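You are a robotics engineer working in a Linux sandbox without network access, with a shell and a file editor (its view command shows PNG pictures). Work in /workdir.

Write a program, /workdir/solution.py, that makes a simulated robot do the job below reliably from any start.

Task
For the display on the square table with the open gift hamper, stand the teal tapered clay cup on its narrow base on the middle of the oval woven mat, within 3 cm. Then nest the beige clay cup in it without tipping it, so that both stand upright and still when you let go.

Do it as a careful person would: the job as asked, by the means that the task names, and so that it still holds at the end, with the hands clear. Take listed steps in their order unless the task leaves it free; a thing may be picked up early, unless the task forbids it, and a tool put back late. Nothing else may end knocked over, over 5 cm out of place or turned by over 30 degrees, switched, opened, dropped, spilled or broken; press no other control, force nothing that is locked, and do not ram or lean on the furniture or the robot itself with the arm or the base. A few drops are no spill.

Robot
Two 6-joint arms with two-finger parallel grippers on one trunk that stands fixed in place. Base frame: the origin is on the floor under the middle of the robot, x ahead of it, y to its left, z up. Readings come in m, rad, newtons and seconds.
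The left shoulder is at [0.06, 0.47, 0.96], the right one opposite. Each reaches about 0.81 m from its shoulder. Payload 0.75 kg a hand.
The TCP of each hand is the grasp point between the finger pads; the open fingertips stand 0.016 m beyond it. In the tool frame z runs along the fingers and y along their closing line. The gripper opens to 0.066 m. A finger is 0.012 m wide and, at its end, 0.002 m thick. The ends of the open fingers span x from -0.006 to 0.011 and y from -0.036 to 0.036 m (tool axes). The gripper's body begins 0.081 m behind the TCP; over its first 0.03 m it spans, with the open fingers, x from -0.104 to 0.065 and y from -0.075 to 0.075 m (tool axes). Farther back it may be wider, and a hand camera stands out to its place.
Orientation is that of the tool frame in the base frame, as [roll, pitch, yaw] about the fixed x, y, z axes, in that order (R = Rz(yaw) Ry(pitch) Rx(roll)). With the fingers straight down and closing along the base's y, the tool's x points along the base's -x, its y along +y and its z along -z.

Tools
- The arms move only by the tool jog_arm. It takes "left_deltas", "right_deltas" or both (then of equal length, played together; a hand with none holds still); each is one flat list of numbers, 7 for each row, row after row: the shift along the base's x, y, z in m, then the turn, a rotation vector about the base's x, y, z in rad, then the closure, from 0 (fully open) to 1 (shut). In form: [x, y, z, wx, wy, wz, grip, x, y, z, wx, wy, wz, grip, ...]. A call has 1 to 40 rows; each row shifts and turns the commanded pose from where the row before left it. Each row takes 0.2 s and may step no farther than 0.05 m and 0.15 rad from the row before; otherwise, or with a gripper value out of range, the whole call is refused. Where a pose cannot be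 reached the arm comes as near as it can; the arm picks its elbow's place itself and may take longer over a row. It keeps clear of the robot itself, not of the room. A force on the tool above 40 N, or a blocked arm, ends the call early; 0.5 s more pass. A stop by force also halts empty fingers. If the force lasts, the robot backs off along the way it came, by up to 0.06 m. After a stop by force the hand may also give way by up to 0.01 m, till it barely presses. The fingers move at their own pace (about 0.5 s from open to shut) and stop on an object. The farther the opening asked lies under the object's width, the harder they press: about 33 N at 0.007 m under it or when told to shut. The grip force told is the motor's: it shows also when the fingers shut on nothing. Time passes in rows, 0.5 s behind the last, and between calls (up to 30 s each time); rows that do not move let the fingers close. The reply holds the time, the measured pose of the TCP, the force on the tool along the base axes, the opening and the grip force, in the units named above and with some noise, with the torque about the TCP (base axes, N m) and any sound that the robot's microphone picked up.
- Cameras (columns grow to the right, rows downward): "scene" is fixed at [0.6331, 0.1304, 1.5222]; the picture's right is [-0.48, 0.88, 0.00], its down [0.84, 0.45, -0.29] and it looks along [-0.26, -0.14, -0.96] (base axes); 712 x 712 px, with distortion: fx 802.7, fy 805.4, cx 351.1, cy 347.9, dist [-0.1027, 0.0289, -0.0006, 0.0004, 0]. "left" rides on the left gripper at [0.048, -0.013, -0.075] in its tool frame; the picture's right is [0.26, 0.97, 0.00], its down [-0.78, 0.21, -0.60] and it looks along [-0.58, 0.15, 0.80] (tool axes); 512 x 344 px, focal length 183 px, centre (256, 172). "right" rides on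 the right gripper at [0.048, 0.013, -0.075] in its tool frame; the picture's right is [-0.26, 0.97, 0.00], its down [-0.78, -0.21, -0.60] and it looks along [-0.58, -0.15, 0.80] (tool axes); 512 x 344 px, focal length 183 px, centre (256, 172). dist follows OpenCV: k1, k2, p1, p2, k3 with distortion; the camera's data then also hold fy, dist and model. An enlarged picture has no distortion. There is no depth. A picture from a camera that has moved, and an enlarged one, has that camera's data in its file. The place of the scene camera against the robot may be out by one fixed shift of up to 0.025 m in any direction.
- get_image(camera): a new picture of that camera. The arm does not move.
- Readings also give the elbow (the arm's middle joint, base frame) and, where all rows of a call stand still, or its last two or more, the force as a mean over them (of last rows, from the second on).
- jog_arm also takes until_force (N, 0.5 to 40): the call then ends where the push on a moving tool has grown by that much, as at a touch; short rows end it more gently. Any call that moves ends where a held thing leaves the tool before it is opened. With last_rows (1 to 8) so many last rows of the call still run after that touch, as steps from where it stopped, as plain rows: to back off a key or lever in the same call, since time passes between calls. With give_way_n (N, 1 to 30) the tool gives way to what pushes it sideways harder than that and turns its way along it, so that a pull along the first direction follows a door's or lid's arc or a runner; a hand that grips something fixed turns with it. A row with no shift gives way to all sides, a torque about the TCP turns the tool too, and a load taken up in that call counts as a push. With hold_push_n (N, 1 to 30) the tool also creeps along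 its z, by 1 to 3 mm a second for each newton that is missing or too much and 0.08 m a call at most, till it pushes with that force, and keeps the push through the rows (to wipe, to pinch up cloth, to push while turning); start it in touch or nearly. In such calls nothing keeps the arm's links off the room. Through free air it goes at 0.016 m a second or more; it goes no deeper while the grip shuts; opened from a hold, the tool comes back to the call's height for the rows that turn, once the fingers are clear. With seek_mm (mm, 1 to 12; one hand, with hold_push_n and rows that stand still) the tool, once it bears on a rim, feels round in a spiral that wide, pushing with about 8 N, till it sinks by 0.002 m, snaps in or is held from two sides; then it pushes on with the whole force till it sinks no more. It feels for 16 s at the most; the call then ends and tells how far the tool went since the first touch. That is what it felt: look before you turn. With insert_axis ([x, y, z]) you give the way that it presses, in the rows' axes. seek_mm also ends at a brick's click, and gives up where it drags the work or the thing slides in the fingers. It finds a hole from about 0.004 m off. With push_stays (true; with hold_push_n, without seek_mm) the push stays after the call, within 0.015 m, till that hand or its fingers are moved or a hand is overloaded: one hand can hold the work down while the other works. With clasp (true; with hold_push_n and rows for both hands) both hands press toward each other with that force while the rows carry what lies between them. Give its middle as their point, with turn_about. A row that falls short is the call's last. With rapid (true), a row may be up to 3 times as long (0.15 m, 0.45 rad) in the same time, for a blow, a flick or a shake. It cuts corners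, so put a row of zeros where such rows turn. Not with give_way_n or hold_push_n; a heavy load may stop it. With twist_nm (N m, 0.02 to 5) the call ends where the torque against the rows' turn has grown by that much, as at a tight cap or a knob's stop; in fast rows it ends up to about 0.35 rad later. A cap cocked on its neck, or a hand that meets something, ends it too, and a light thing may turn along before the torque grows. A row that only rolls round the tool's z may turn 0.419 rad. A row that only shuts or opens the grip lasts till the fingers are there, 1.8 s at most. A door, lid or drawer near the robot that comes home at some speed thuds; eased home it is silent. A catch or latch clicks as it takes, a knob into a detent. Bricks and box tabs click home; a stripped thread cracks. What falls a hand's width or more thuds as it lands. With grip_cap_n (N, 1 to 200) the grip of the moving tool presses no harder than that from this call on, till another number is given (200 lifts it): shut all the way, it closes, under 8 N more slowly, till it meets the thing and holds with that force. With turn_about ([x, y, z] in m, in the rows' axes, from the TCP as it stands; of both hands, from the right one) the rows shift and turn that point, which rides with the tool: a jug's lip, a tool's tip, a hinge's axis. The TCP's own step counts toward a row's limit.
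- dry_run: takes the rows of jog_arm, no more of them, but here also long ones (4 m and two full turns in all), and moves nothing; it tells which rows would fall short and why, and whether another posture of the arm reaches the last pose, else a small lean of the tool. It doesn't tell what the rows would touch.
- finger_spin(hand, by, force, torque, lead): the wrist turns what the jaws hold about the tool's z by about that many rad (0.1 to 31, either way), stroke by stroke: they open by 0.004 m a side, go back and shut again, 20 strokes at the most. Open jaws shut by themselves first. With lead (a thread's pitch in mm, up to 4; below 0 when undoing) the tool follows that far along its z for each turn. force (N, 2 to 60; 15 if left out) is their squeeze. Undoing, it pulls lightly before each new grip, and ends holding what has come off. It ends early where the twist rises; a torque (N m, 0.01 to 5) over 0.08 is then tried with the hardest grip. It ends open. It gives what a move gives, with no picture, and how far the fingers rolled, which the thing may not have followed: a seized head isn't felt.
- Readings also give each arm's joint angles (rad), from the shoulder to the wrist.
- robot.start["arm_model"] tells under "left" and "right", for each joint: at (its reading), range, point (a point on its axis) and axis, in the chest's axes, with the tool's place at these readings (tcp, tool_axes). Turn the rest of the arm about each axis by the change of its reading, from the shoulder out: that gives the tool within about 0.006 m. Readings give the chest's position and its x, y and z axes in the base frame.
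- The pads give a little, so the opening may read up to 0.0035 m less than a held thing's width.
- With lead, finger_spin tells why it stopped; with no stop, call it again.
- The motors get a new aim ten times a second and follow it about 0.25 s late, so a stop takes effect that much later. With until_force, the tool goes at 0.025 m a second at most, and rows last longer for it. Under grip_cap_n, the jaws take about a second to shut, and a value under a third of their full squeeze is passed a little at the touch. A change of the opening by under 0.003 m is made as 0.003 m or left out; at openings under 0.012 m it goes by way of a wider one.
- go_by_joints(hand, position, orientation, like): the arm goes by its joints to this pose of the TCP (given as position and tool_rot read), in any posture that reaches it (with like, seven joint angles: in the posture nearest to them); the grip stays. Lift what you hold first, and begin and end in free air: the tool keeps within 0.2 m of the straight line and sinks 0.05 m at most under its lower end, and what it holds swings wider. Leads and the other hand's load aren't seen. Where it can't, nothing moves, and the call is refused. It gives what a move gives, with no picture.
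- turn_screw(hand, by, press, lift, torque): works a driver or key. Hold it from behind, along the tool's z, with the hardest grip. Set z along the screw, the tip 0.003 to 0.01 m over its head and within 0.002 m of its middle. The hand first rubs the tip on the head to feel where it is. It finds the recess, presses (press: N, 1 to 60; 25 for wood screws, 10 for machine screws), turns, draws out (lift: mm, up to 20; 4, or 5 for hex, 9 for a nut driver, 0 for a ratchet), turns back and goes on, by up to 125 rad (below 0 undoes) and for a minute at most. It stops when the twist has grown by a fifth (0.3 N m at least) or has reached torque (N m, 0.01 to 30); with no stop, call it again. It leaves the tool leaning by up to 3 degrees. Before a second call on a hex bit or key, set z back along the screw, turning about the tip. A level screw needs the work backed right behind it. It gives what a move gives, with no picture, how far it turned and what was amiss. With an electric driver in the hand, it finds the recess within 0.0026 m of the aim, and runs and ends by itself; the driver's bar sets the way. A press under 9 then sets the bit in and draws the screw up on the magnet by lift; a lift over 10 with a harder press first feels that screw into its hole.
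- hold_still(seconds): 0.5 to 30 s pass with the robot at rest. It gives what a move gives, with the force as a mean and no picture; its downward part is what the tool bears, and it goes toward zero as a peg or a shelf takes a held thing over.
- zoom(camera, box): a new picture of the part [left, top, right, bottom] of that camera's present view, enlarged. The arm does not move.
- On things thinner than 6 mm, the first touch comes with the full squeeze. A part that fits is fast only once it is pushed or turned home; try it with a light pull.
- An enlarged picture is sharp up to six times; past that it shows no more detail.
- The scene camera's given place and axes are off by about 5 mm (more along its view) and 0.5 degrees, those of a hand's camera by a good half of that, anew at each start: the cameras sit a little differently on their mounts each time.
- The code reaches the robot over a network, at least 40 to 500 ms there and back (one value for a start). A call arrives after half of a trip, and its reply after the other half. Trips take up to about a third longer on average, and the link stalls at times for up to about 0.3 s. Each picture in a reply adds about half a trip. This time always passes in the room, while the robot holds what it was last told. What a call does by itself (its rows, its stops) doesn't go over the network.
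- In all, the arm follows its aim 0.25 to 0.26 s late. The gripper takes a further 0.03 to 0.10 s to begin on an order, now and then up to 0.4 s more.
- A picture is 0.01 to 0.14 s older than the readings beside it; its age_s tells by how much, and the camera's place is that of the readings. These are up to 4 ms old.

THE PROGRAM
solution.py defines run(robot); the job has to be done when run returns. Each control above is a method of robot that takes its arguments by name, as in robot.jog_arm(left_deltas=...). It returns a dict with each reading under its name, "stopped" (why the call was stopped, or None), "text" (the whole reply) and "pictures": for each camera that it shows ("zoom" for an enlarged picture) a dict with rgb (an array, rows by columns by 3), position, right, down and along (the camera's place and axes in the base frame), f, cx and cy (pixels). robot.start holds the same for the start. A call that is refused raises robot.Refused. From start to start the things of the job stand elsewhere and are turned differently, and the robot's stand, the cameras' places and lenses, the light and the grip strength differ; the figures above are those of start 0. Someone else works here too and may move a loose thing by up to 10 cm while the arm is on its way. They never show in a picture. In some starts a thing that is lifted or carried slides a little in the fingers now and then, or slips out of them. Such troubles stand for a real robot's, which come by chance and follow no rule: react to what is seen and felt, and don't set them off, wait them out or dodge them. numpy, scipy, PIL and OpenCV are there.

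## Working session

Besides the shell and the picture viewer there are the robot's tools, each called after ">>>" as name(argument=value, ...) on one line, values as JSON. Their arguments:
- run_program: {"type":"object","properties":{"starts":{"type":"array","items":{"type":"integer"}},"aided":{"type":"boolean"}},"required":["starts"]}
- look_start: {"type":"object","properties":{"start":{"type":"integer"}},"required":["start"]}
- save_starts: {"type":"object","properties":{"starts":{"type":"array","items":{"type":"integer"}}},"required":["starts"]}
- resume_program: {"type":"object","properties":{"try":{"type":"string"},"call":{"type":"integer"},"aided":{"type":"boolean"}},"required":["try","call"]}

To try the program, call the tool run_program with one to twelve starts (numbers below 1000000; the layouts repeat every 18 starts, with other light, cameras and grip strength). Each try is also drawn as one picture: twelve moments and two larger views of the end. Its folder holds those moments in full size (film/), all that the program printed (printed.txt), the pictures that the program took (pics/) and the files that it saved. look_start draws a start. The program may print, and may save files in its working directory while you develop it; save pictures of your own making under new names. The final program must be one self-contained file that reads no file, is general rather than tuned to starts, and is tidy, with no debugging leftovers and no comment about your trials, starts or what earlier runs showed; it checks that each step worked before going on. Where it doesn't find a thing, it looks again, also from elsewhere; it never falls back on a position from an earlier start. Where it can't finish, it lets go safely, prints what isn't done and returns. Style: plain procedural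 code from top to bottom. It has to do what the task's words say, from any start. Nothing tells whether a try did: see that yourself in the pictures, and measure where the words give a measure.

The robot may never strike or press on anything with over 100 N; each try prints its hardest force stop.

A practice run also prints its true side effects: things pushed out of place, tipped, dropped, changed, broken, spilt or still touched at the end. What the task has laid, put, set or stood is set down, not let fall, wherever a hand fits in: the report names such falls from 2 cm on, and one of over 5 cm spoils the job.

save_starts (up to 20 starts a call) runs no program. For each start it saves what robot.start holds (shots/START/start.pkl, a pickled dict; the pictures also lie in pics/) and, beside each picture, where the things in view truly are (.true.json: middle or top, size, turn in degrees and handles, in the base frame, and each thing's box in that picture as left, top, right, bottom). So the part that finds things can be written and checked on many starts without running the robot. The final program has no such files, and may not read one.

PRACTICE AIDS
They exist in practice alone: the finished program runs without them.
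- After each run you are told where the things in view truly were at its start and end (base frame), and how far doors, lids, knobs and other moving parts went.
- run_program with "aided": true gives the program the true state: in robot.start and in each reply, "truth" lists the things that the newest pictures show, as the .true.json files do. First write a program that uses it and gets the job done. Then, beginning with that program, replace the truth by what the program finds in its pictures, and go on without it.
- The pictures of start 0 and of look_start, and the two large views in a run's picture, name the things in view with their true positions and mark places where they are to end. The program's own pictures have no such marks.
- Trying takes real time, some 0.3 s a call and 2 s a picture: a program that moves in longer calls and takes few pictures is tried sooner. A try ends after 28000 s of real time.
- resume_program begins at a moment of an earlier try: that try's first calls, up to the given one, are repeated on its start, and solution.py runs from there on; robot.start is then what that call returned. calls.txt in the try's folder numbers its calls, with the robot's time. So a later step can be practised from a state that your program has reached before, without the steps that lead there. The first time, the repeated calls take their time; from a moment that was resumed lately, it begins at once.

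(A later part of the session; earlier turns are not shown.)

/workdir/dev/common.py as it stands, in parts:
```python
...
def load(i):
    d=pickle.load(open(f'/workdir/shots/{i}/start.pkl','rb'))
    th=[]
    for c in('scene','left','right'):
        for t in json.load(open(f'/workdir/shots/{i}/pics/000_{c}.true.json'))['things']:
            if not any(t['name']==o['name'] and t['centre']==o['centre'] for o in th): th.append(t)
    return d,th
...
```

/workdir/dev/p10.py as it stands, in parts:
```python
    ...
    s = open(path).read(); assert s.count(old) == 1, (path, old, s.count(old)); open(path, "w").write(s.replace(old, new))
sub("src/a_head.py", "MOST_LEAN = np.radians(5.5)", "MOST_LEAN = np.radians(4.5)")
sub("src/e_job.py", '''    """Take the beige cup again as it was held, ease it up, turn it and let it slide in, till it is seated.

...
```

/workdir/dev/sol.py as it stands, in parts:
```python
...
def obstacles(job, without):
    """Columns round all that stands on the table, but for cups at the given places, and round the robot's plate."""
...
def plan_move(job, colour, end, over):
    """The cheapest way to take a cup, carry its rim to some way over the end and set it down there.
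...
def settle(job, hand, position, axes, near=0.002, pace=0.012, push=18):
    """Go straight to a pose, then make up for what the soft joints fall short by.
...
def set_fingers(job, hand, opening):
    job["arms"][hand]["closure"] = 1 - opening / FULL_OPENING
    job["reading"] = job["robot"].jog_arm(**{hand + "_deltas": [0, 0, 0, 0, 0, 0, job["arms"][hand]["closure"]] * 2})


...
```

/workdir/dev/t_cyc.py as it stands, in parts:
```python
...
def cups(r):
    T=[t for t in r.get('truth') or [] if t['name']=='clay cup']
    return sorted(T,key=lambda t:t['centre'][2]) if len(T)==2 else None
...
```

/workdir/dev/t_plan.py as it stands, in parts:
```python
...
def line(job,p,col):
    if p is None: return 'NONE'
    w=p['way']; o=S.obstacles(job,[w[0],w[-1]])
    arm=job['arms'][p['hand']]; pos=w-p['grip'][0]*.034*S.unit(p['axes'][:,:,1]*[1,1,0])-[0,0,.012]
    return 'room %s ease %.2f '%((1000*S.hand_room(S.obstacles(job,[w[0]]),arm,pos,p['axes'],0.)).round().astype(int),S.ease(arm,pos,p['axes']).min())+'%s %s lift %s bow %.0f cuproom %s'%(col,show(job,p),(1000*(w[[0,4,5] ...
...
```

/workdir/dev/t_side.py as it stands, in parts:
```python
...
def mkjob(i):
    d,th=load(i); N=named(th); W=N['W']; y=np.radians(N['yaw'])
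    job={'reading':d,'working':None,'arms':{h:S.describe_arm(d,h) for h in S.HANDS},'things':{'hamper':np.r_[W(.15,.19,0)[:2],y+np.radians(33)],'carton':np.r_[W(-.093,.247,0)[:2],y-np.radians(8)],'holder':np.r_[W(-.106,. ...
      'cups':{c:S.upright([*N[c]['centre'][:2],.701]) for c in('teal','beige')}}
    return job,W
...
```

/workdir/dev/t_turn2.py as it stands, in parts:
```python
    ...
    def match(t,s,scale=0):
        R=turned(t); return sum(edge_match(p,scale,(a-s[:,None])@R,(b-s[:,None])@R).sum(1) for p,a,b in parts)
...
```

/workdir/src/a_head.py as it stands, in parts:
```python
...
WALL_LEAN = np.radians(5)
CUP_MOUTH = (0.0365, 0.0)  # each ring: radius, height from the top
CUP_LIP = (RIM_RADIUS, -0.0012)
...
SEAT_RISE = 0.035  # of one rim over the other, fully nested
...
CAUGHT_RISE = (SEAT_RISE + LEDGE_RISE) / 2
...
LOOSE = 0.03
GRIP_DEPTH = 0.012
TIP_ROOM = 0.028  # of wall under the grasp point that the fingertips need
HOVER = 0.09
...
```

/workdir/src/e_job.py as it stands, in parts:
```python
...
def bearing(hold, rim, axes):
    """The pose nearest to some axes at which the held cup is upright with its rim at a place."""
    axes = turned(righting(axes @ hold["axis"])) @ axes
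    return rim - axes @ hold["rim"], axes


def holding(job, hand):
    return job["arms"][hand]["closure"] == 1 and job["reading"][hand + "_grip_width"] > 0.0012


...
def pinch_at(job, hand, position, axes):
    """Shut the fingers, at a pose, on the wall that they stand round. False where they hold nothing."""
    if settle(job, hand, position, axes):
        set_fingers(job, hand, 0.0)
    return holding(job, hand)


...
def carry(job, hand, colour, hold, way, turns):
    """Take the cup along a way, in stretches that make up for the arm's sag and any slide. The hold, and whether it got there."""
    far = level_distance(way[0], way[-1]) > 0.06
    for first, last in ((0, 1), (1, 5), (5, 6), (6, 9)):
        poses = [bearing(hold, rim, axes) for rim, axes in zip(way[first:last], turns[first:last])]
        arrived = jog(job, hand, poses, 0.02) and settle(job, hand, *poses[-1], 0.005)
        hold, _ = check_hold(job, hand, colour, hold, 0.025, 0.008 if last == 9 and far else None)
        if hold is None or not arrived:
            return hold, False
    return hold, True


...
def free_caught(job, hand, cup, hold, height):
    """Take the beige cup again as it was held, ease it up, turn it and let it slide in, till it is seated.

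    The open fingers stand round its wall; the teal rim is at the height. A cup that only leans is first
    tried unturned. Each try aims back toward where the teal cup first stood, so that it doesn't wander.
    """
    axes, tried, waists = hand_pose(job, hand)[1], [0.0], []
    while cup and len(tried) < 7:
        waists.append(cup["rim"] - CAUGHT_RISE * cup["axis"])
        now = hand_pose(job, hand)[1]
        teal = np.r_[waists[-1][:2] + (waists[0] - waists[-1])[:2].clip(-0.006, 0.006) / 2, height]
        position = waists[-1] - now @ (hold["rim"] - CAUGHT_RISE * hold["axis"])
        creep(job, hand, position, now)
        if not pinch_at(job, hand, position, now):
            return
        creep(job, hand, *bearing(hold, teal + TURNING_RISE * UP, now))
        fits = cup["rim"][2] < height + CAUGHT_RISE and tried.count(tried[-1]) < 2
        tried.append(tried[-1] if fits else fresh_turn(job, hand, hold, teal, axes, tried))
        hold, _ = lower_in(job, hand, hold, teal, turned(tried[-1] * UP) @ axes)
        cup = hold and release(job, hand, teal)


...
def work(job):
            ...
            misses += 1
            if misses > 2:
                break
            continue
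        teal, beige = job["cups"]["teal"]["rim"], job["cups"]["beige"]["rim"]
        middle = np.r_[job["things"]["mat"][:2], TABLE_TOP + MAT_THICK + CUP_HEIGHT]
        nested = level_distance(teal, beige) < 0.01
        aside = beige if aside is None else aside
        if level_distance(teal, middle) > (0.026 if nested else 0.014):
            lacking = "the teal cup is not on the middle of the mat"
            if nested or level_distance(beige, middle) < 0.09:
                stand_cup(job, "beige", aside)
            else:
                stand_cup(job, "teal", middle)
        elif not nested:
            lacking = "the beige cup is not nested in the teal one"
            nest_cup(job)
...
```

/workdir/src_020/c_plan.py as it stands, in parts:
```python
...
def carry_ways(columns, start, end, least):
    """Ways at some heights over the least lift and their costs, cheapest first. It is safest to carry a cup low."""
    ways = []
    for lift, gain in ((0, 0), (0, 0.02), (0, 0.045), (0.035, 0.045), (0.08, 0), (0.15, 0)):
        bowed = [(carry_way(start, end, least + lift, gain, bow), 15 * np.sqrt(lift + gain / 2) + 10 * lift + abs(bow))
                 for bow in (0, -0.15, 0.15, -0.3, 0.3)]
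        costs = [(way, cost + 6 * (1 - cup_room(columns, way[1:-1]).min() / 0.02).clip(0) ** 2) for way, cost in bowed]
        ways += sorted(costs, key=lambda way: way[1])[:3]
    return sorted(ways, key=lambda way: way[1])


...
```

```bash
cd /workdir && python - <<'EOF'
import glob,re
n=0
for f in sorted(glob.glob('runs/01[6-9]_*/log.txt')+glob.glob('runs/02*/log.txt')):
    ep=None; out=[]
    for l in open(f):
        m=re.match(r'  \*\* (teal|beige):[lr]-?\d+$',l.rstrip())
        if m: ep=[m[1]]; out.append(ep); continue
        if ep is None: continue
        m=re.search(r'spot \w+ (held|slid) rim \[\s*(\S+)\s+(\S+)\s+([\d.]+)\s*\] moved \[\s*(\S+)\s+(\S+)\s+([-\d.]+)\s*\]',l)
        if m: ep.append((round(1000*(float(m[4])-0.701)),round(float(m[7]))))
        if 'held thing left' in l and l.startswith('#'): ep.append('LEFT')
        if 'LOWERED' in l or 'SETDOWN' in l: ep=None
    for ep in out:
        n+=1
        tot=sum(e[1] for e in ep[1:] if e!='LEFT')
        if tot<-7 or 'LEFT' in ep: print(f[5:17],ep[0],' '.join('%d:%+d'%e if e!='LEFT' else e for e in ep[1:]),'=',tot)
print(n)
EOF
```

```text
017_start19/ beige 98:-7 111:+0 111:+0 112:+0 58:-10 = -17
017_start22/ teal 57:+1 LEFT = 1
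017_start22/ teal 27:-1 26:-12 30:-1 = -14
017_start22/ beige 27:+2 84:-30 114:-2 114:+0 106:+0 73:+0 = -30
017_start23/ beige 27:+1 107:-8 116:+1 117:+1 110:+0 68:-4 = -9
017_start24/ teal 28:+0 28:-11 29:-2 = -13
017_start26/ beige 28:+0 109:-6 107:-2 107:+0 106:+0 67:+0 = -8
017_start28/ teal 30:+4 20:-16 34:-1 = -13
017_start29/ beige 27:-1 102:-10 110:+0 110:+0 107:-4 68:+0 = -15
018_start18/ beige 25:-4 111:-4 110:-5 109:+0 109:+0 72:+0 = -13
018_start32/ teal 24:-2 35:+0 30:-7 = -9
018_start34/ teal 58:+0 LEFT = 0
018_start38/ teal 13:-16 34:-2 33:+0 = -18
018_start38/ beige 28:+0 LEFT = 0
018_start39/ teal 30:+3 23:-15 30:-2 = -14
019_start105 teal 13:-15 29:-1 32:+0 34:-1 = -17
019_start105 beige 31:+3 LEFT = 3
019_start111 teal 15:-13 30:+0 34:+0 25:-3 = -16
020_start125 teal 27:+0 23:-10 27:-2 37:+2 = -10
021_start34/ beige 28:+0 12:-15 114:+0 106:+0 106:+0 135:+0 72:+0 = -15
022_start135 beige 58:-4 LEFT = -4
022_start138 beige 16:-12 28:+0 113:+0 105:-7 104:+0 129:+0 71:+0 = -19
022_start139 teal 27:+0 20:-10 32:-1 31:-2 = -13
022_start139 teal 24:-10 31:+0 37:+0 34:+0 = -10
022_start139 beige 25:-1 14:-14 113:+0 113:+0 113:+0 126:+0 64:+0 = -15
022_start141 beige 22:-5 9:-18 99:-14 LEFT = -37
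022_start143 teal 16:-10 30:+0 32:+0 36:+0 = -10
182
```

```bash
cd /workdir && grep -hE "plan beige|survey" runs/022_start135/log.txt | cut -c1-250; grep -E "^#(7[5-9]|8[0-3]) " runs/022_start135/log.txt | cut -c1-220; echo; grep -h "plan beige" runs/02*/log.txt | grep -oE "\[\[.*\]\]" | awk -F'[][, ]+' '{print $4, $7}' | sort | uniq -c | sort -rn | head -20; cat dev/t_plan.py
```

```text
    survey {'hamper': [0.726, -0.003, -1.768], 'mat': [0.483, 0.027, 0.775], 'carton': [0.595, -0.222, 0.655], 'holder': [0.425, -0.072, 0.0]} {'teal': [0.635, 0.234, 0.701], 'beige': [0.527, -0.186, 0.701]} {'hamper': (-1.7677507194390998), 'room': 
    survey {'hamper': [0.726, -0.003, -1.769], 'carton': [0.595, -0.222, 0.659], 'holder': [0.425, -0.072, 0.0], 'mat': [0.483, 0.027, 0.776]} {'teal': [0.624, 0.204, 0.701], 'beige': [0.527, -0.186, 0.701]} {'hamper': (-1.7685157412748675), 'room': 
    survey {'hamper': [0.726, -0.003, -1.768], 'carton': [0.595, -0.222, 0.657], 'holder': [0.425, -0.072, 0.0], 'mat': [0.483, 0.026, 0.778]} {'teal': [0.484, 0.027, 0.707], 'beige': [0.527, -0.186, 0.701]} {'hamper': (-1.7680833335552313), 'room': 
    plan beige ('cost 8.03', 'right', (-1.0), array([28.,  0.]), 'turn 42', [[0.527, -0.186, 0.764], [0.505, -0.076, 0.809], [0.484, 0.027, 0.813]])
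    plan beige ('cost 7.99', 'right', (-1.0), array([28.,  0.]), 'turn 42', [[0.527, -0.186, 0.764], [0.505, -0.076, 0.809], [0.484, 0.027, 0.813]])
    survey {'hamper': [0.726, -0.003, -1.768], 'carton': [0.595, -0.222, 0.657], 'holder': [0.425, -0.072, 0.0], 'mat': [0.483, 0.026, 0.779]} {'teal': [0.484, 0.027, 0.707], 'beige': [0.519, -0.109, 0.701]} {'hamper': (-1.767975682860993), 'room': (
    plan beige ('cost 4.89', 'right', (-1.0), array([ 28., 108.]), 'turn -60', [[0.519, -0.109, 0.729], [0.525, -0.07, 0.729], [0.484, 0.027, 0.813]])
    plan beige ('cost 5.02', 'right', (-1.0), array([ 28., 108.]), 'turn -60', [[0.519, -0.109, 0.729], [0.525, -0.07, 0.729], [0.484, 0.027, 0.813]])
    survey {'hamper': [0.726, -0.003, -1.768], 'carton': [0.595, -0.222, 0.655], 'holder': [0.425, -0.072, 0.0], 'mat': [0.483, 0.026, 0.781]} {'beige': [0.488, 0.031, 0.746], 'teal': [0.488, 0.031, 0.707]} {'hamper': (-1.768448416015861), 'room': (0
#75 get_image right
#76 138.5s r 1 rows d=[-0.  0. -7.] -> [0.513, -0.1559, 0.6926] err [-0.  1.  0.] deg [-0. -0.  0.] F [-9.9, -9.6, 7.1] w 0.0440/0N 
#77 140.3s r 2 rows d=[0. 0. 0.] -> [0.5148, -0.1554, 0.6924] err [ 2.  1. -0.] deg [ 0. -0.  0.] F [-5.9, -4.0, 7.4] w 0.0048/33N 
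#78 142.1s r 4 rows d=[ 0. -0. 63.] -> [0.5106, -0.1579, 0.7329] err [ -4.  -2. -23.] deg [-1.  1.  0.] F [11.0, 9.8, -12.2] w 0.0043/33N 
#79 143.4s r 2 rows d=[ 4.  2. 23.] -> [0.515, -0.1571, 0.7541] err [-0. -2. -1.] deg [-0.  0. -1.] F [13.6, 12.6, -9.8] w 0.0041/33N 
#80 get_image right
#81 147.2s r 9 rows d=[-27. 105.  51.] -> [0.5005, -0.0974, 0.7891] err [ 13. -46. -16.] deg [ 1.  0. -6.] F [-2.2, -3.5, 0.1] w 0.0000/26N stopped in row 6 (right hand): the held thing left the tool; the commanded pose 
#82 148.8s r 2 rows d=[0. 0. 0.] -> [0.5005, -0.0973, 0.7892] err [0. 0. 0.] deg [0. 0. 0.] F [-3.3, -3.5, -0.4] w 0.0299/0N 
#83 150.5s r 4 rows d=[ 0. -0. 50.] -> [0.4972, -0.1003, 0.82] err [ -3.  -3. -19.] deg [-1.  1. -0.] F [0.1, 0.0, -7.9] w 0.0299/0N 

    101 0.729 0.729
     10 0.776 0.776
     10 0.764 0.809
      8 0.77 0.77
      2 0.879 0.879
      2 0.82 0.82
      2 0.778 0.778
      2 0.771 0.771
from t_side import *
def line(job,p,col):
    if p is None: return 'NONE'
    w=p['way']; o=S.obstacles(job,[w[0],w[-1]])
    arm=job['arms'][p['hand']]; pos=w-p['grip'][0]*.034*S.unit(p['axes'][:,:,1]*[1,1,0])-[0,0,.012]
    return 'room %s ease %.2f '%((1000*S.hand_room(S.obstacles(job,[w[0]]),arm,pos,p['axes'],0.)).round().astype(int),S.ease(arm,pos,p['axes']).min())+'%s %s lift %s bow %.0f cuproom %s'%(col,show(job,p),(1000*(w[[0,4,5],2]-.701)).round().astype(int),np.degrees(np.arcsin(np.cross(S.unit((w[0]-w[-1])*[1,1,0]),S.unit((w[4]-w[-1])*[1,1,0]))[2])),(1000*S.cup_room(o,w[1:]).min()).round().astype(int))
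for i in range(18):
    job,W=mkjob(i); m=W(0,0,.707); t=time.time()
    print(i,line(job,S.plan_move(job,'teal',m,S.LIFT),'T'))
    job['cups']['teal']=S.upright(m)
    print('  ',line(job,S.plan_move(job,'beige',m+[0,0,.047],.059),'B'),'%.1fs'%(time.time()-t))
```

```bash
cd /workdir && cat > dev/p11.py <<'EOF'
def sub(path, old, new):
    s = open(path).read(); assert s.count(old) == 1, (path, old, s.count(old)); open(path, "w").write(s.replace(old, new))
sub("src/a_head.py", "GRIP_DEPTH = 0.012\n", "GRIP_DEPTH = 0.012  # of the grasp point under the rim\nLEAST_DEPTH = -0.005  # at which the fingertips still hold enough of the wall to raise a cup\n")
sub("src/a_head.py", "CUP_MOUTH = (0.0365, 0.0)", "WALL_THICK = (0.0012, 0.0092)  # the least and the most that the fingers read on one wall\nCUP_MOUTH = (0.0365, 0.0)")
sub("src/e_job.py", '''job["reading"][hand + "_grip_width"] > 0.0012
''', '''job["reading"][hand + "_grip_width"] > WALL_THICK[0]
''')
sub("src/e_job.py", '''    """Shut the fingers, at a pose, on the wall that they stand round. False where they hold nothing."""
    if settle(job, hand, position, axes):
        set_fingers(job, hand, 0.0)
    return holding(job, hand)
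''', '''    """Shut the fingers, at a pose, on the wall that they stand round. False where they hold nothing, or both cups."""
    if settle(job, hand, position, axes):
        set_fingers(job, hand, 0.0)
    return holding(job, hand) and job["reading"][hand + "_grip_width"] < WALL_THICK[1]
''')
sub("src/e_job.py", '''def holding(job, hand):''', '''def grip_depth(hold):
    return hold["rim"] @ hold["axis"]


def holding(job, hand):''')
sub("src/e_job.py", '''    """Take the cup along a way, in stretches that make up for the arm's sag and any slide. The hold, and whether it got there."""
''', '''    """Take the cup along a way, in stretches that make up for the arm's sag and any slide. The hold, and whether it got there.

    A cup that has slid nearly out of the fingers is not raised any more.
    """
''')
sub("src/e_job.py", '''        poses = [bearing(hold, rim, axes) for rim, axes in zip(way[first:last], turns[first:last])]
''', '''        if grip_depth(hold) < LEAST_DEPTH and way[last - 1, 2] > way[max(first - 1, 0), 2] + 0.02:
            return hold, False
        poses = [bearing(hold, rim, axes) for rim, axes in zip(way[first:last], turns[first:last])]
''')
sub("src/e_job.py", '''        position = waists[-1] - now @''', '''        depth = np.clip(cup["rim"][2] - height, SEAT_RISE, CAUGHT_RISE) - TIP_ROOM
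        hold = dict(hold, rim=hold["rim"] + (depth - grip_depth(hold)) * hold["axis"])
        position = waists[-1] - now @''')
sub("src/e_job.py", "(0.026 if nested else 0.014)", "(0.025 if nested else 0.014)")
EOF
python dev/p11.py && bash dev/build.sh && cat dev/t_side.py | head -30 && cat > dev/t_135.py <<'EOF'
from t_side import *
import pickle
from t_plan_line import line
L=pickle.load(open('/workdir/runs/022_start135/log.pkl','rb'))
lk=[e for e in L if e[1]=='look' and e[2]['hand']=='right'][0][3]
job,W=mkjob(9)
job['things']=lk['things']; job['cups']=lk['cups']
end=job['cups']['teal']['rim']+[0,0,.047]
cw=S.carry_ways
allw=cw(S.obstacles(job,[job['cups']['beige']['rim'],end]),job['cups']['beige']['rim'],end+[0,0,.059],S.LIFT)
for w in allw[:14]:
    S.carry_ways=lambda *a:[w]
    print('%.2f'%w[1],line(job,S.plan_move(job,'beige',end,.059),'B'))
EOF
sed -n '1,6p' dev/t_plan.py > dev/t_plan_line.py; cd dev && python t_135.py 2>&1 | cut -c1-220
```

```text
from common import *
import sol as S, time
np.set_printoptions(suppress=True,precision=2,linewidth=200)
def mkjob(i):
    d,th=load(i); N=named(th); W=N['W']; y=np.radians(N['yaw'])
    job={'reading':d,'working':None,'arms':{h:S.describe_arm(d,h) for h in S.HANDS},'things':{'hamper':np.r_[W(.15,.19,0)[:2],y+np.radians(33)],'carton':np.r_[W(-.093,.247,0)[:2],y-np.radians(8)],'holder':np.r_[W(-.106,.027,0)[:2],0],'mat':np.r_[W(0,0,0)[:2],y]},
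      'cups':{c:S.upright([*N[c]['centre'][:2],.701]) for c in('teal','beige')}}
    return job,W
def show(job,p):
    if not p: return 'NONE'
    arm=job['arms'][p['hand']]; sl=[]
    for rim,ax in((p['way'][0]-[0,0,.028],p['axes'][0]),(np.r_[p['way'][-1][:2],.75],p['axes'][-1])):
        s=S.stance_of(arm,rim-ax[:,1]*p['grip'][0]*.034,ax); sl.append(1000*(.606-np.hypot(s[1],s[2]-.96)))
    return '%.1f %s %+.0f t%.0f h%.0f%+.0f sl %.0f/%.0f'%(p['cost'],p['hand'][0],p['grip'][0],*np.degrees(p['grip'][1:]),np.degrees(S.turn_between(p['axes'][0],p['axes'][-1])[2]),*sl)
if __name__=='__main__':
  for i in range(18):
    job,W=mkjob(i); m=W(0,0,.707); o=[show(job,S.plan_move(job,'teal',m,S.LIFT))]
    job['cups']['teal']=S.upright(m); o.append(show(job,S.plan_move(job,'beige',m+[0,0,.047],.054)))
    job['cups']['beige']=S.upright(m+[0,0,.045]); o.append(show(job,S.plan_move(job,'beige',m+[0,0,.047],S.LIFT)))
    for h in S.HANDS:
        c,_,p,a=S.side_pose(job,h,m+[0,0,.04]); cam=p+a@job['arms'][h]['mount'][0]-m-[0,0,.04]; o.append('%.1f %.0f@%.0f'%(c,1000*np.linalg.norm(cam),np.degrees(np.arccos(S.unit(cam)[2]))))
    print(i,' | '.join(o))
0.15 room [11 16 37 35 17 25 29 41 52] ease 0.15 B 8.1 r -1 t28 h78-30 sl 150/42 lift [ 28  28 112] bow 9 cuproom 29
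0.30 room [24 22 30 22 15 53 51 51 54] ease 0.14 B 8.1 r -1 t-21 h144+48 sl 125/40 lift [ 28  28 112] bow 17 cuproom 31
0.56 room [14 24 33 25 14 16 19 50 59] ease 0.07 B 9.3 r -1 t21 h72-18 sl 140/26 lift [ 28  28 112] bow -0 cuproom 14
1.54 room [18 21 31 22 18 58 46 44 57] ease 0.05 B 8.8 r -1 t-14 h138+54 sl 116/22 lift [ 28  48 112] bow -0 cuproom 18
1.65 room [24 25 24 20 15 57 52 51 54] ease 0.14 B 9.1 r -1 t-21 h144+48 sl 125/40 lift [ 28  48 112] bow 9 cuproom 31
1.80 room [14 14 31 34 11 35 31 31 42] ease 0.13 B 9.4 r -1 t35 h72-24 sl 165/62 lift [ 28  48 112] bow 17 cuproom 33
2.27 room [24 27 30 28 30 58 47 47 54] ease 0.14 B 9.0 r -1 t-21 h144+48 sl 125/40 lift [ 28  73 112] bow -0 cuproom 19
2.40 room [24 25 35 33 30 57 52 51 54] ease 0.14 B 9.3 r -1 t-21 h144+48 sl 125/40 lift [ 28  73 112] bow 9 cuproom 34
2.55 room [14 14 31 27 18 35 31 31 47] ease 0.13 B 9.2 r -1 t35 h72-30 sl 165/55 lift [ 28  73 112] bow 17 cuproom 36
3.95 room [28 22 18 25 33 31 40 44 57] ease 0.12 B 8.0 r -1 t28 h0+42 sl 103/35 lift [ 63 108 112] bow -0 cuproom 24
4.10 room [28 21 22 26 36 36 41 44 57] ease 0.12 B 8.2 r -1 t28 h0+42 sl 103/35 lift [ 63 108 112] bow 9 cuproom 34
4.25 room [28 24 27 27 37 41 41 44 57] ease 0.12 B 8.4 r -1 t28 h0+42 sl 103/35 lift [ 63 108 112] bow 17 cuproom 41
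5.04 room [53 42 37 32 33 31 40 44 57] ease 0.12 B 8.5 r -1 t28 h0+42 sl 106/35 lift [108 108 112] bow -0 cuproom 24
5.19 room [53 42 37 37 37 41 41 44 57] ease 0.12 B 8.7 r -1 t28 h0+42 sl 106/35 lift [108 108 112] bow 9 cuproom 34
```

```bash
cd /workdir && sed -i 's/15 \* np.sqrt(lift + gain \/ 2)/22 * np.sqrt(lift + gain \/ 2)/' src/c_plan.py && bash dev/build.sh dev/shim.py && cd dev && python t_plan.py | grep " B " | cut -c1-170; sed -n '/^def free_caught/,/^def put_back/p' ../src/e_job.py
```

```text
   room [18 30 32 28 20 29 25 49 61] ease 0.24 B 3.9 r -1 t21 h108-60 sl 143/59 lift [ 28  28 112] bow 9 cuproom 31 1.9s
   room [22 24 39 33 20 27 27 41 51] ease 0.10 B 6.3 r -1 t28 h90-42 sl 154/31 lift [ 28  28 112] bow 17 cuproom 30 1.6s
   room [22 20 28 23 23 43 62 52 53] ease 0.13 B 5.4 r -1 t-14 h150+42 sl 151/38 lift [ 28  28 112] bow 17 cuproom 35 1.8s
   room [ 6 13 13 17 25 69 71 76 76] ease 0.22 B 10.2 r +1 t7 h108+18 sl 308/290 lift [ 28  28 112] bow 9 cuproom 24 1.9s
   room [17 27 30 30 19 35 29 51 65] ease 0.23 B 3.8 r -1 t21 h114-72 sl 141/59 lift [ 28  28 112] bow 17 cuproom 35 1.9s
   room [16 26 34 28 18 40 34 51 65] ease 0.22 B 4.0 r -1 t21 h108-66 sl 139/56 lift [ 28  28 112] bow 17 cuproom 27 2.0s
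   room [22 25 20 19 19 48 53 70 54] ease 0.26 B 2.8 l +1 t14 h-120+18 sl 211/374 lift [ 28  28 112] bow 9 cuproom 20 1.7s
   room [14 15 26 23 14 44 58 50 53] ease 0.13 B 6.4 r -1 t-14 h150+42 sl 133/39 lift [ 28  28 112] bow 9 cuproom 30 2.0s
   room [15 24 28 31 19 36 31 51 65] ease 0.22 B 4.1 r -1 t21 h114-72 sl 143/56 lift [ 28  28 112] bow 17 cuproom 32 1.9s
   room [16 16 24 22 15 45 56 49 53] ease 0.13 B 6.5 r -1 t-14 h138+54 sl 130/39 lift [ 28  28 112] bow 9 cuproom 27 2.1s
   room [16 28 32 29 21 29 25 49 61] ease 0.14 B 4.9 r -1 t21 h108-60 sl 119/41 lift [ 28  28 112] bow 9 cuproom 30 1.9s
   room [23 31 30 27 20 29 25 49 61] ease 0.14 B 4.5 r -1 t21 h126-78 sl 128/41 lift [ 28  28 112] bow 17 cuproom 30 1.7s
   room [19 25 26 28 20 32 27 50 61] ease 0.21 B 4.0 r -1 t21 h120-72 sl 159/55 lift [ 28  28 112] bow 17 cuproom 33 1.7s
   room [22 24 39 33 21 27 23 41 51] ease 0.16 B 5.3 r -1 t28 h96-48 sl 180/43 lift [ 28  28 112] bow 17 cuproom 28 1.6s
   room [26 26 32 30 19 37 31 51 61] ease 0.21 B 3.7 r -1 t21 h108-60 sl 154/54 lift [ 28  28 112] bow 17 cuproom 33 1.7s
   room [18 30 32 29 20 33 28 50 61] ease 0.22 B 4.0 r -1 t21 h120-72 sl 152/56 lift [ 28  28 112] bow 17 cuproom 36 1.7s
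   room [28 28 37 32 21 25 25 41 55] ease 0.14 B 4.6 r -1 t28 h90-48 sl 167/39 lift [ 28  28 112] bow 17 cuproom 27 1.7s
   room [18 28 36 31 21 22 23 41 51] ease 0.13 B 6.2 r -1 t28 h84-36 sl 132/37 lift [ 28  28 112] bow 9 cuproom 24 1.8s
def free_caught(job, hand, cup, hold, height):
    """Take the beige cup again as it was held, ease it up, turn it and let it slide in, till it is seated.

    The open fingers stand round its wall; the teal rim is at the height. A cup that only leans is first
    tried unturned. Each try aims back toward where the teal cup first stood, so that it doesn't wander.
    """
    axes, tried, waists = hand_pose(job, hand)[1], [0.0], []
    while cup and len(tried) < 7:
        waists.append(cup["rim"] - CAUGHT_RISE * cup["axis"])
        now = hand_pose(job, hand)[1]
        teal = np.r_[waists[-1][:2] + (waists[0] - waists[-1])[:2].clip(-0.006, 0.006) / 2, height]
        depth = np.clip(cup["rim"][2] - height, SEAT_RISE, CAUGHT_RISE) - TIP_ROOM
        hold = dict(hold, rim=hold["rim"] + (depth - grip_depth(hold)) * hold["axis"])
        position = waists[-1] - now @ (hold["rim"] - CAUGHT_RISE * hold["axis"])
        creep(job, hand, position, now)
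        if not pinch_at(job, hand, position, now):
            return
        creep(job, hand, *bearing(hold, teal + TURNING_RISE * UP, now))
        fits = cup["rim"][2] < height + CAUGHT_RISE and tried.count(tried[-1]) < 2
        tried.append(tried[-1] if fits else fresh_turn(job, hand, hold, teal, axes, tried))
        hold, _ = lower_in(job, hand, hold, teal, turned(tried[-1] * UP) @ axes)
        cup = hold and release(job, hand, teal)


def put_back(job, hand, colour, hold, plan):
```

>>> run_program(starts=[144,145,146,147,148,149,150,151,152,153,157,159])

```text
start 144: the program ran to its end; ended at 194 s after 120 calls; force stops 0; side effects: none; picture: runs/023_start144/film.png
truly, at the start (base frame, m): clay cup middle [0.587, 0.177, 0.661], turned -135.0 degrees; oval woven mat middle [0.443, 0.007, 0.623], turned -135.0 degrees; clay cup middle [0.486, -0.17, 0.661], turned 137.0 degrees; agarbatti stick middle [0.393, -0.081, 0.712], turned -135.0 degrees; incense holder middle [0.387, -0.087, 0.641], turned -135.0 degrees; incense box middle [0.552, -0.233, 0.737], turned -143.0 degrees; snack jar middle [0.614, -0.106, 0.726], turned -146.0 degrees; snack jar middle [0.645, 0.097, 0.717], turned -170.0 degrees; snack jar middle [0.631, 0.021, 0.718], turned -162.0 degrees
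truly, at the end (base frame, m): clay cup middle [0.442, 0.015, 0.667], turned -147.0 degrees; oval woven mat middle [0.443, 0.007, 0.623], turned -135.0 degrees; clay cup middle [0.442, 0.015, 0.701], turned 177.0 degrees; agarbatti stick middle [0.393, -0.081, 0.712], turned -135.0 degrees
Done: the cups stand nested on the middle of the mat.
S teal:l28 lost S teal:l21 d+1 S beige:r14 in34 rel33/0° S rise 33.0/0.7° | 194s 120 calls cpu 35

start 145: the program ran to its end; ended at 162 s after 138 calls; force stops 2, the hardest at 40 N; side effects: none; picture: runs/023_start145/film.png
truly, at the start (base frame, m): clay cup middle [0.62, 0.214, 0.661], turned -135.0 degrees; oval woven mat middle [0.476, 0.045, 0.623], turned -135.0 degrees; clay cup middle [0.496, -0.158, 0.661], turned -49.0 degrees; agarbatti stick middle [0.426, -0.043, 0.712], turned -135.0 degrees; incense box middle [0.585, -0.196, 0.737], turned -143.0 degrees; incense holder middle [0.42, -0.05, 0.641], turned -135.0 degrees; snack jar middle [0.647, -0.068, 0.726], turned -146.0 degrees; snack jar middle [0.678, 0.135, 0.717], turned -170.0 degrees; snack jar middle [0.664, 0.058, 0.718], turned -162.0 degrees; spice jar middle [0.703, -0.022, 0.725], turned -154.0 degrees; snack jar middle [0.742, 0.101, 0.736], turned -178.0 degrees; incense box middle [0.732, 0.033, 0.756], turned -115.0 degrees; hamper insert middle [0.69, 0.022, 0.654], turned -102.0 degrees; hamper box middle [0.716, 0.016, 0.672], turned -102.0 degrees
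truly, at the end (base frame, m): clay cup middle [0.481, 0.038, 0.667], turned -163.0 degrees; oval woven mat middle [0.476, 0.045, 0.623], turned -135.0 degrees; clay cup middle [0.481, 0.038, 0.701], turned -91.0 degrees; agarbatti stick middle [0.426, -0.043, 0.712], turned -135.0 degrees
Done: the cups stand nested on the middle of the mat.
S teal:l28 d-1 S beige:r28 in46 rel45/2° #116!stopped in row 2 (right hand): the force on the to in44 rel36/1° #129!stopped in row 3 (right hand): the force on the to S rise 33.5/0.7° | 162s 138 calls cpu 29

start 146: the program ran to its end; ended at 348 s after 300 calls; force stops 0; side effects: none; picture: runs/023_start146/film.png
truly, at the start (base frame, m): clay cup middle [0.573, 0.22, 0.661], turned -135.0 degrees; oval woven mat middle [0.429, 0.05, 0.623], turned -135.0 degrees; clay cup middle [0.457, -0.145, 0.661], turned -142.0 degrees; agarbatti stick middle [0.38, -0.038, 0.712], turned -135.0 degrees; incense holder middle [0.373, -0.044, 0.641], turned -135.0 degrees; incense box middle [0.538, -0.19, 0.737], turned -143.0 degrees; snack jar middle [0.601, -0.063, 0.726], turned -146.0 degrees; snack jar middle [0.631, 0.14, 0.717], turned -170.0 degrees; snack jar middle [0.617, 0.064, 0.718], turned -162.0 degrees; snack jar middle [0.696, 0.106, 0.736], turned -178.0 degrees; incense box middle [0.686, 0.039, 0.756], turned -115.0 degrees; spice jar middle [0.656, -0.016, 0.725], turned -154.0 degrees
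truly, at the end (base frame, m): clay cup middle [0.43, 0.055, 0.667], turned -135.0 degrees; oval woven mat middle [0.429, 0.05, 0.623], turned -135.0 degrees; clay cup middle [0.43, 0.054, 0.702], turned -171.0 degrees; agarbatti stick middle [0.38, -0.038, 0.712], turned -135.0 degrees
Done: the cups stand nested on the middle of the mat.
S teal:l14 d+1 S beige:r28 in42 rel42/1° in42 rel43/2° in41 rel41/2° in41 rel41/2° in42 rel42/2° #241 slide+6 in42 rel42/2° in34 rel32/2° S rise 33.5/1.9° | 347s 300 calls cpu 34

start 147: the program ran to its end; ended at 165 s after 125 calls; force stops 0; side effects: none; picture: runs/023_start147/film.png
truly, at the start (base frame, m): clay cup middle [0.54, -0.492, 0.661], turned -180.0 degrees; oval woven mat middle [0.318, -0.51, 0.623], turned 180.0 degrees; clay cup middle [0.203, -0.674, 0.661], turned 9.0 degrees; incense box middle [0.225, -0.757, 0.737], turned 172.0 degrees; snack jar middle [0.359, -0.711, 0.726], turned 169.0 degrees; spice jar middle [0.432, -0.718, 0.725], turned 161.0 degrees; agarbatti stick middle [0.221, -0.537, 0.712], turned -180.0 degrees; incense box middle [0.491, -0.699, 0.756], turned -160.0 degrees; hamper lid middle [0.517, -0.776, 0.763], turned -147.0 degrees; snack jar middle [0.46, -0.633, 0.718], turned 153.0 degrees; incense holder middle [0.212, -0.537, 0.641], turned 180.0 degrees; hamper insert middle [0.453, -0.677, 0.654], turned -147.0 degrees; hamper box middle [0.468, -0.7, 0.672], turned -147.0 degrees; snack jar middle [0.546, -0.659, 0.736], turned 137.0 degrees
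truly, at the end (base frame, m): clay cup middle [0.323, -0.517, 0.667], turned 134.0 degrees; oval woven mat middle [0.318, -0.51, 0.623], turned -180.0 degrees; clay cup middle [0.323, -0.517, 0.701], turned 26.0 degrees; agarbatti stick middle [0.221, -0.537, 0.712], turned -180.0 degrees
Done: the cups stand nested on the middle of the mat.
S teal:r21 d-3 S beige:r7 in43 rel43/3° in38 rel32/1° S rise 33.0/0.5° | 165s 125 calls cpu 28

start 148: the program ran to its end; ended at 249 s after 214 calls; force stops 0; side effects: none; picture: runs/023_start148/film.png
truly, at the start (base frame, m): clay cup middle [0.597, 0.158, 0.661], turned 55.0 degrees; oval woven mat middle [0.465, -0.016, 0.623], turned -135.0 degrees; clay cup middle [0.498, -0.202, 0.661], turned -127.0 degrees; agarbatti stick middle [0.416, -0.103, 0.712], turned -135.0 degrees; snack jar middle [0.668, 0.075, 0.717], turned -170.0 degrees; snack jar middle [0.653, -0.002, 0.718], turned -162.0 degrees; incense holder middle [0.409, -0.11, 0.641], turned -135.0 degrees; incense box middle [0.574, -0.256, 0.737], turned -143.0 degrees; snack jar middle [0.637, -0.128, 0.726], turned -146.0 degrees; snack jar middle [0.732, 0.041, 0.736], turned -178.0 degrees; incense box middle [0.722, -0.027, 0.756], turned -115.0 degrees; spice jar middle [0.692, -0.082, 0.725], turned -154.0 degrees
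truly, at the end (base frame, m): clay cup middle [0.47, -0.011, 0.667], turned 51.0 degrees; oval woven mat middle [0.465, -0.015, 0.623], turned -135.0 degrees; clay cup middle [0.47, -0.011, 0.702], turned -93.0 degrees; agarbatti stick middle [0.416, -0.103, 0.712], turned -135.0 degrees; incense holder middle [0.41, -0.109, 0.641], turned -135.0 degrees
Done: the cups stand nested on the middle of the mat.
S teal:l28 d+6 S #54 no-beige-near beige:r21 lost S beige:r0 in43 rel41/5° in44 rel42/3° in44 rel43/3° in39 rel33/0° S rise 33.0/0.7° | 248s 214 calls cpu 38

start 149: the program ran to its end; ended at 165 s after 129 calls; force stops 0; side effects: none; picture: runs/023_start149/film.png
truly, at the start (base frame, m): clay cup middle [0.59, 0.189, 0.661], turned -27.0 degrees; oval woven mat middle [0.452, -0.002, 0.623], turned -135.0 degrees; clay cup middle [0.497, -0.18, 0.661], turned 27.0 degrees; agarbatti stick middle [0.402, -0.09, 0.712], turned -135.0 degrees; incense holder middle [0.396, -0.096, 0.641], turned -135.0 degrees; incense box middle [0.561, -0.242, 0.737], turned -143.0 degrees; snack jar middle [0.654, 0.088, 0.717], turned -170.0 degrees; snack jar middle [0.623, -0.115, 0.726], turned -146.0 degrees; snack jar middle [0.64, 0.012, 0.718], turned -162.0 degrees; snack jar middle [0.718, 0.054, 0.736], turned -178.0 degrees; incense box middle [0.708, -0.013, 0.756], turned -115.0 degrees; spice jar middle [0.679, -0.068, 0.725], turned -154.0 degrees
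truly, at the end (base frame, m): clay cup middle [0.452, 0.009, 0.667], turned -41.0 degrees; oval woven mat middle [0.452, -0.002, 0.623], turned -135.0 degrees; clay cup middle [0.452, 0.009, 0.701], turned -41.0 degrees; agarbatti stick middle [0.402, -0.09, 0.712], turned -135.0 degrees
Done: the cups stand nested on the middle of the mat.
S teal:l21 d-1 S beige:r21 in43 rel44/1° in38 rel34/1° S rise 34.0/0.2° | 165s 129 calls cpu 27

start 150: the program ran to its end; ended at 286 s after 198 calls; force stops 0; side effects: none; picture: runs/023_start150/film.png
truly, at the start (base frame, m): clay cup middle [0.3, 0.709, 0.661], turned -90.0 degrees; oval woven mat middle [0.318, 0.487, 0.623], turned -90.0 degrees; clay cup middle [0.468, 0.373, 0.661], turned 66.0 degrees; agarbatti stick middle [0.345, 0.39, 0.712], turned -90.0 degrees; incense box middle [0.565, 0.394, 0.737], turned -98.0 degrees; snack jar middle [0.519, 0.528, 0.726], turned -101.0 degrees; incense holder middle [0.345, 0.381, 0.641], turned -90.0 degrees; snack jar middle [0.441, 0.629, 0.718], turned -117.0 degrees; spice jar middle [0.526, 0.601, 0.725], turned -109.0 degrees; incense box middle [0.507, 0.66, 0.756], turned -70.0 degrees; snack jar middle [0.397, 0.694, 0.717], turned -125.0 degrees; hamper insert middle [0.485, 0.622, 0.654], turned -57.0 degrees; snack jar middle [0.467, 0.715, 0.736], turned -133.0 degrees; hamper lid middle [0.584, 0.686, 0.763], turned -57.0 degrees; hamper box middle [0.508, 0.637, 0.672], turned -57.0 degrees
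truly, at the end (base frame, m): clay cup middle [0.307, 0.492, 0.667], turned -125.0 degrees; oval woven mat middle [0.318, 0.487, 0.623], turned -90.0 degrees; clay cup middle [0.308, 0.492, 0.703], turned 91.0 degrees; agarbatti stick middle [0.345, 0.39, 0.712], turned -90.0 degrees; incense holder middle [0.345, 0.381, 0.641], turned -90.0 degrees
Done: the cups stand nested on the middle of the mat.
S teal:l28 #26 slide-8 #30 slide-6 d+2 S teal:l14 d-0 S beige:l-7 #111 slide-8 #125 slide-6 in40 rel39/3° S rise 38.0/4.0° rise 39.0/5.1° beige:l14 in38 rel34/3° S rise 33.0/3.3° | 286s 198 calls cpu 52

start 151: the program ran to its end; ended at 182 s after 110 calls; force stops 0; side effects: none; picture: runs/023_start151/film.png
truly, at the start (base frame, m): clay cup middle [0.573, 0.219, 0.661], turned -135.0 degrees; oval woven mat middle [0.428, 0.049, 0.623], turned -135.0 degrees; clay cup middle [0.473, -0.135, 0.661], turned 128.0 degrees; agarbatti stick middle [0.379, -0.038, 0.712], turned -135.0 degrees; incense box middle [0.537, -0.191, 0.737], turned -143.0 degrees; incense holder middle [0.373, -0.045, 0.641], turned -135.0 degrees; snack jar middle [0.6, -0.063, 0.726], turned -146.0 degrees; snack jar middle [0.616, 0.063, 0.718], turned -162.0 degrees; spice jar middle [0.656, -0.017, 0.725], turned -154.0 degrees; snack jar middle [0.631, 0.14, 0.717], turned -170.0 degrees; incense box middle [0.685, 0.038, 0.756], turned -115.0 degrees; hamper insert middle [0.643, 0.027, 0.654], turned -102.0 degrees; snack jar middle [0.695, 0.106, 0.736], turned -178.0 degrees; hamper lid middle [0.758, 0.002, 0.763], turned -102.0 degrees
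truly, at the end (base frame, m): clay cup middle [0.434, 0.05, 0.667], turned -136.0 degrees; oval woven mat middle [0.429, 0.05, 0.623], turned -135.0 degrees; clay cup middle [0.434, 0.051, 0.703], turned 152.0 degrees; agarbatti stick middle [0.379, -0.038, 0.712], turned -135.0 degrees
Done: the cups stand nested on the middle of the mat.
S teal:l21 lost S teal:l14 d+1 S beige:r-14 in40 rel37/3° S rise 34.0/3.4° | 182s 110 calls cpu 34

start 152: the program ran to its end; ended at 187 s after 148 calls; force stops 0; side effects: none; picture: runs/023_start152/film.png
truly, at the start (base frame, m): clay cup middle [0.597, 0.167, 0.661], turned -135.0 degrees; oval woven mat middle [0.453, -0.003, 0.623], turned -135.0 degrees; clay cup middle [0.49, -0.189, 0.661], turned -66.0 degrees; agarbatti stick middle [0.403, -0.091, 0.712], turned -135.0 degrees; incense holder middle [0.397, -0.097, 0.641], turned -135.0 degrees; incense box middle [0.561, -0.243, 0.737], turned -143.0 degrees; snack jar middle [0.624, -0.116, 0.726], turned -146.0 degrees; snack jar middle [0.641, 0.011, 0.718], turned -162.0 degrees; spice jar middle [0.68, -0.069, 0.725], turned -154.0 degrees; snack jar middle [0.655, 0.087, 0.717], turned -170.0 degrees; incense box middle [0.709, -0.014, 0.756], turned -115.0 degrees
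truly, at the end (base frame, m): clay cup middle [0.459, -0.001, 0.667], turned -148.0 degrees; oval woven mat middle [0.453, -0.003, 0.623], turned -135.0 degrees; clay cup middle [0.459, -0.001, 0.701], turned -148.0 degrees; agarbatti stick middle [0.403, -0.091, 0.712], turned -135.0 degrees
Done: the cups stand nested on the middle of the mat.
S teal:l28 lost S teal:l21 d+6 S beige:r14 in44 rel44/1° in38 rel33/0° S rise 33.5/0.4° | 187s 148 calls cpu 36

start 153: the program ran to its end; ended at 176 s after 143 calls; force stops 0; side effects: none; picture: runs/023_start153/film.png
truly, at the start (base frame, m): clay cup middle [0.621, 0.222, 0.661], turned 128.0 degrees; oval woven mat middle [0.468, 0.018, 0.623], turned -135.0 degrees; clay cup middle [0.511, -0.187, 0.661], turned -135.0 degrees; agarbatti stick middle [0.419, -0.069, 0.712], turned -135.0 degrees; incense box middle [0.577, -0.222, 0.737], turned -143.0 degrees; incense holder middle [0.412, -0.076, 0.641], turned -135.0 degrees; snack jar middle [0.639, -0.094, 0.726], turned -146.0 degrees; snack jar middle [0.656, 0.032, 0.718], turned -162.0 degrees; spice jar middle [0.695, -0.048, 0.725], turned -154.0 degrees; snack jar middle [0.67, 0.109, 0.717], turned -170.0 degrees; incense box middle [0.724, 0.007, 0.756], turned -115.0 degrees; hamper insert middle [0.682, -0.004, 0.654], turned -102.0 degrees; snack jar middle [0.735, 0.075, 0.736], turned -178.0 degrees; hamper lid middle [0.797, -0.029, 0.763], turned -102.0 degrees
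truly, at the end (base frame, m): clay cup middle [0.474, 0.018, 0.667], turned 100.0 degrees; oval woven mat middle [0.468, 0.019, 0.623], turned -135.0 degrees; clay cup middle [0.473, 0.018, 0.701], turned 136.0 degrees; agarbatti stick middle [0.419, -0.069, 0.712], turned -135.0 degrees
Done: the cups stand nested on the middle of the mat.
S teal:l28 d+4 S #51 no-beige-standing beige:r-14 lost S beige:r28 in42 rel42/2° in42 rel32/1° S rise 33.5/0.3° | 176s 143 calls cpu 35

start 157: the program ran to its end; ended at 318 s after 210 calls; force stops 0; side effects: none; picture: runs/023_start157/film.png
truly, at the start (base frame, m): clay cup middle [0.579, 0.226, 0.661], turned -135.0 degrees; oval woven mat middle [0.435, 0.056, 0.623], turned -135.0 degrees; clay cup middle [0.45, -0.146, 0.661], turned 124.0 degrees; agarbatti stick middle [0.385, -0.032, 0.712], turned -135.0 degrees; incense holder middle [0.379, -0.038, 0.641], turned -135.0 degrees; incense box middle [0.544, -0.185, 0.737], turned -143.0 degrees; snack jar middle [0.606, -0.057, 0.726], turned -146.0 degrees; snack jar middle [0.623, 0.069, 0.718], turned -162.0 degrees; snack jar middle [0.637, 0.146, 0.717], turned -170.0 degrees; spice jar middle [0.662, -0.011, 0.725], turned -154.0 degrees; snack jar middle [0.701, 0.112, 0.736], turned -178.0 degrees; incense box middle [0.691, 0.045, 0.756], turned -115.0 degrees; hamper insert middle [0.649, 0.033, 0.654], turned -102.0 degrees
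truly, at the end (base frame, m): clay cup middle [0.431, 0.055, 0.667], turned -128.0 degrees; oval woven mat middle [0.435, 0.056, 0.623], turned -135.0 degrees; clay cup middle [0.431, 0.055, 0.703], turned 159.0 degrees; agarbatti stick middle [0.385, -0.032, 0.712], turned -135.0 degrees
Done: the cups stand nested on the middle of the mat.
S teal:l14 #25 slide-14 d+3 S #50 no-beige-standing beige:r28 lost S beige:r28 in44 rel43/7° #114 slide-8 in47 rel44/3° in39 rel37/3° S rise 34.0/3.3° | 318s 210 calls cpu 37

start 159: the program ran to its end; ended at 421 s after 360 calls; force stops 0; side effects: chai cup broken; chai cup broken; picture: runs/023_start159/film.png
truly, at the start (base frame, m): clay cup middle [0.555, 0.197, 0.661], turned 34.0 degrees; oval woven mat middle [0.431, 0.019, 0.623], turned -135.0 degrees; clay cup middle [0.461, -0.17, 0.661], turned 94.0 degrees; agarbatti stick middle [0.381, -0.069, 0.712], turned -135.0 degrees; incense box middle [0.54, -0.221, 0.737], turned -143.0 degrees; snack jar middle [0.602, -0.094, 0.726], turned -146.0 degrees; incense holder middle [0.375, -0.075, 0.641], turned -135.0 degrees; spice jar middle [0.658, -0.047, 0.725], turned -154.0 degrees; snack jar middle [0.619, 0.033, 0.718], turned -162.0 degrees; snack jar middle [0.633, 0.109, 0.717], turned -170.0 degrees; incense box middle [0.687, 0.008, 0.756], turned -115.0 degrees; hamper insert middle [0.645, -0.004, 0.654], turned -102.0 degrees; snack jar middle [0.697, 0.075, 0.736], turned -178.0 degrees; hamper lid middle [0.76, -0.028, 0.763], turned -102.0 degrees; hamper box middle [0.671, -0.009, 0.672], turned -102.0 degrees
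truly, at the end (base frame, m): clay cup middle [-164.97, -174.246, -60.038], turned 26.0 degrees; oval woven mat middle [0.431, 0.019, 0.623], turned -135.0 degrees; clay cup middle [-165.654, -174.964, -59.976], turned -124.0 degrees; agarbatti stick middle [0.379, -0.066, 0.712], turned -135.0 degrees; incense holder middle [0.375, -0.075, 0.641], turned -135.0 degrees
Not done: the cups are not nested on the mat; not found standing on the table: teal, beige
S teal:l14 d+5 S beige:r14 in43 rel42/3° in41 rel40/3° S beige:r28 d-5 S teal:l21 d+1 S beige:r21 #262!stopped in row 11 (right hand): the held thing lef S S S | 421s 360 calls cpu 107
```

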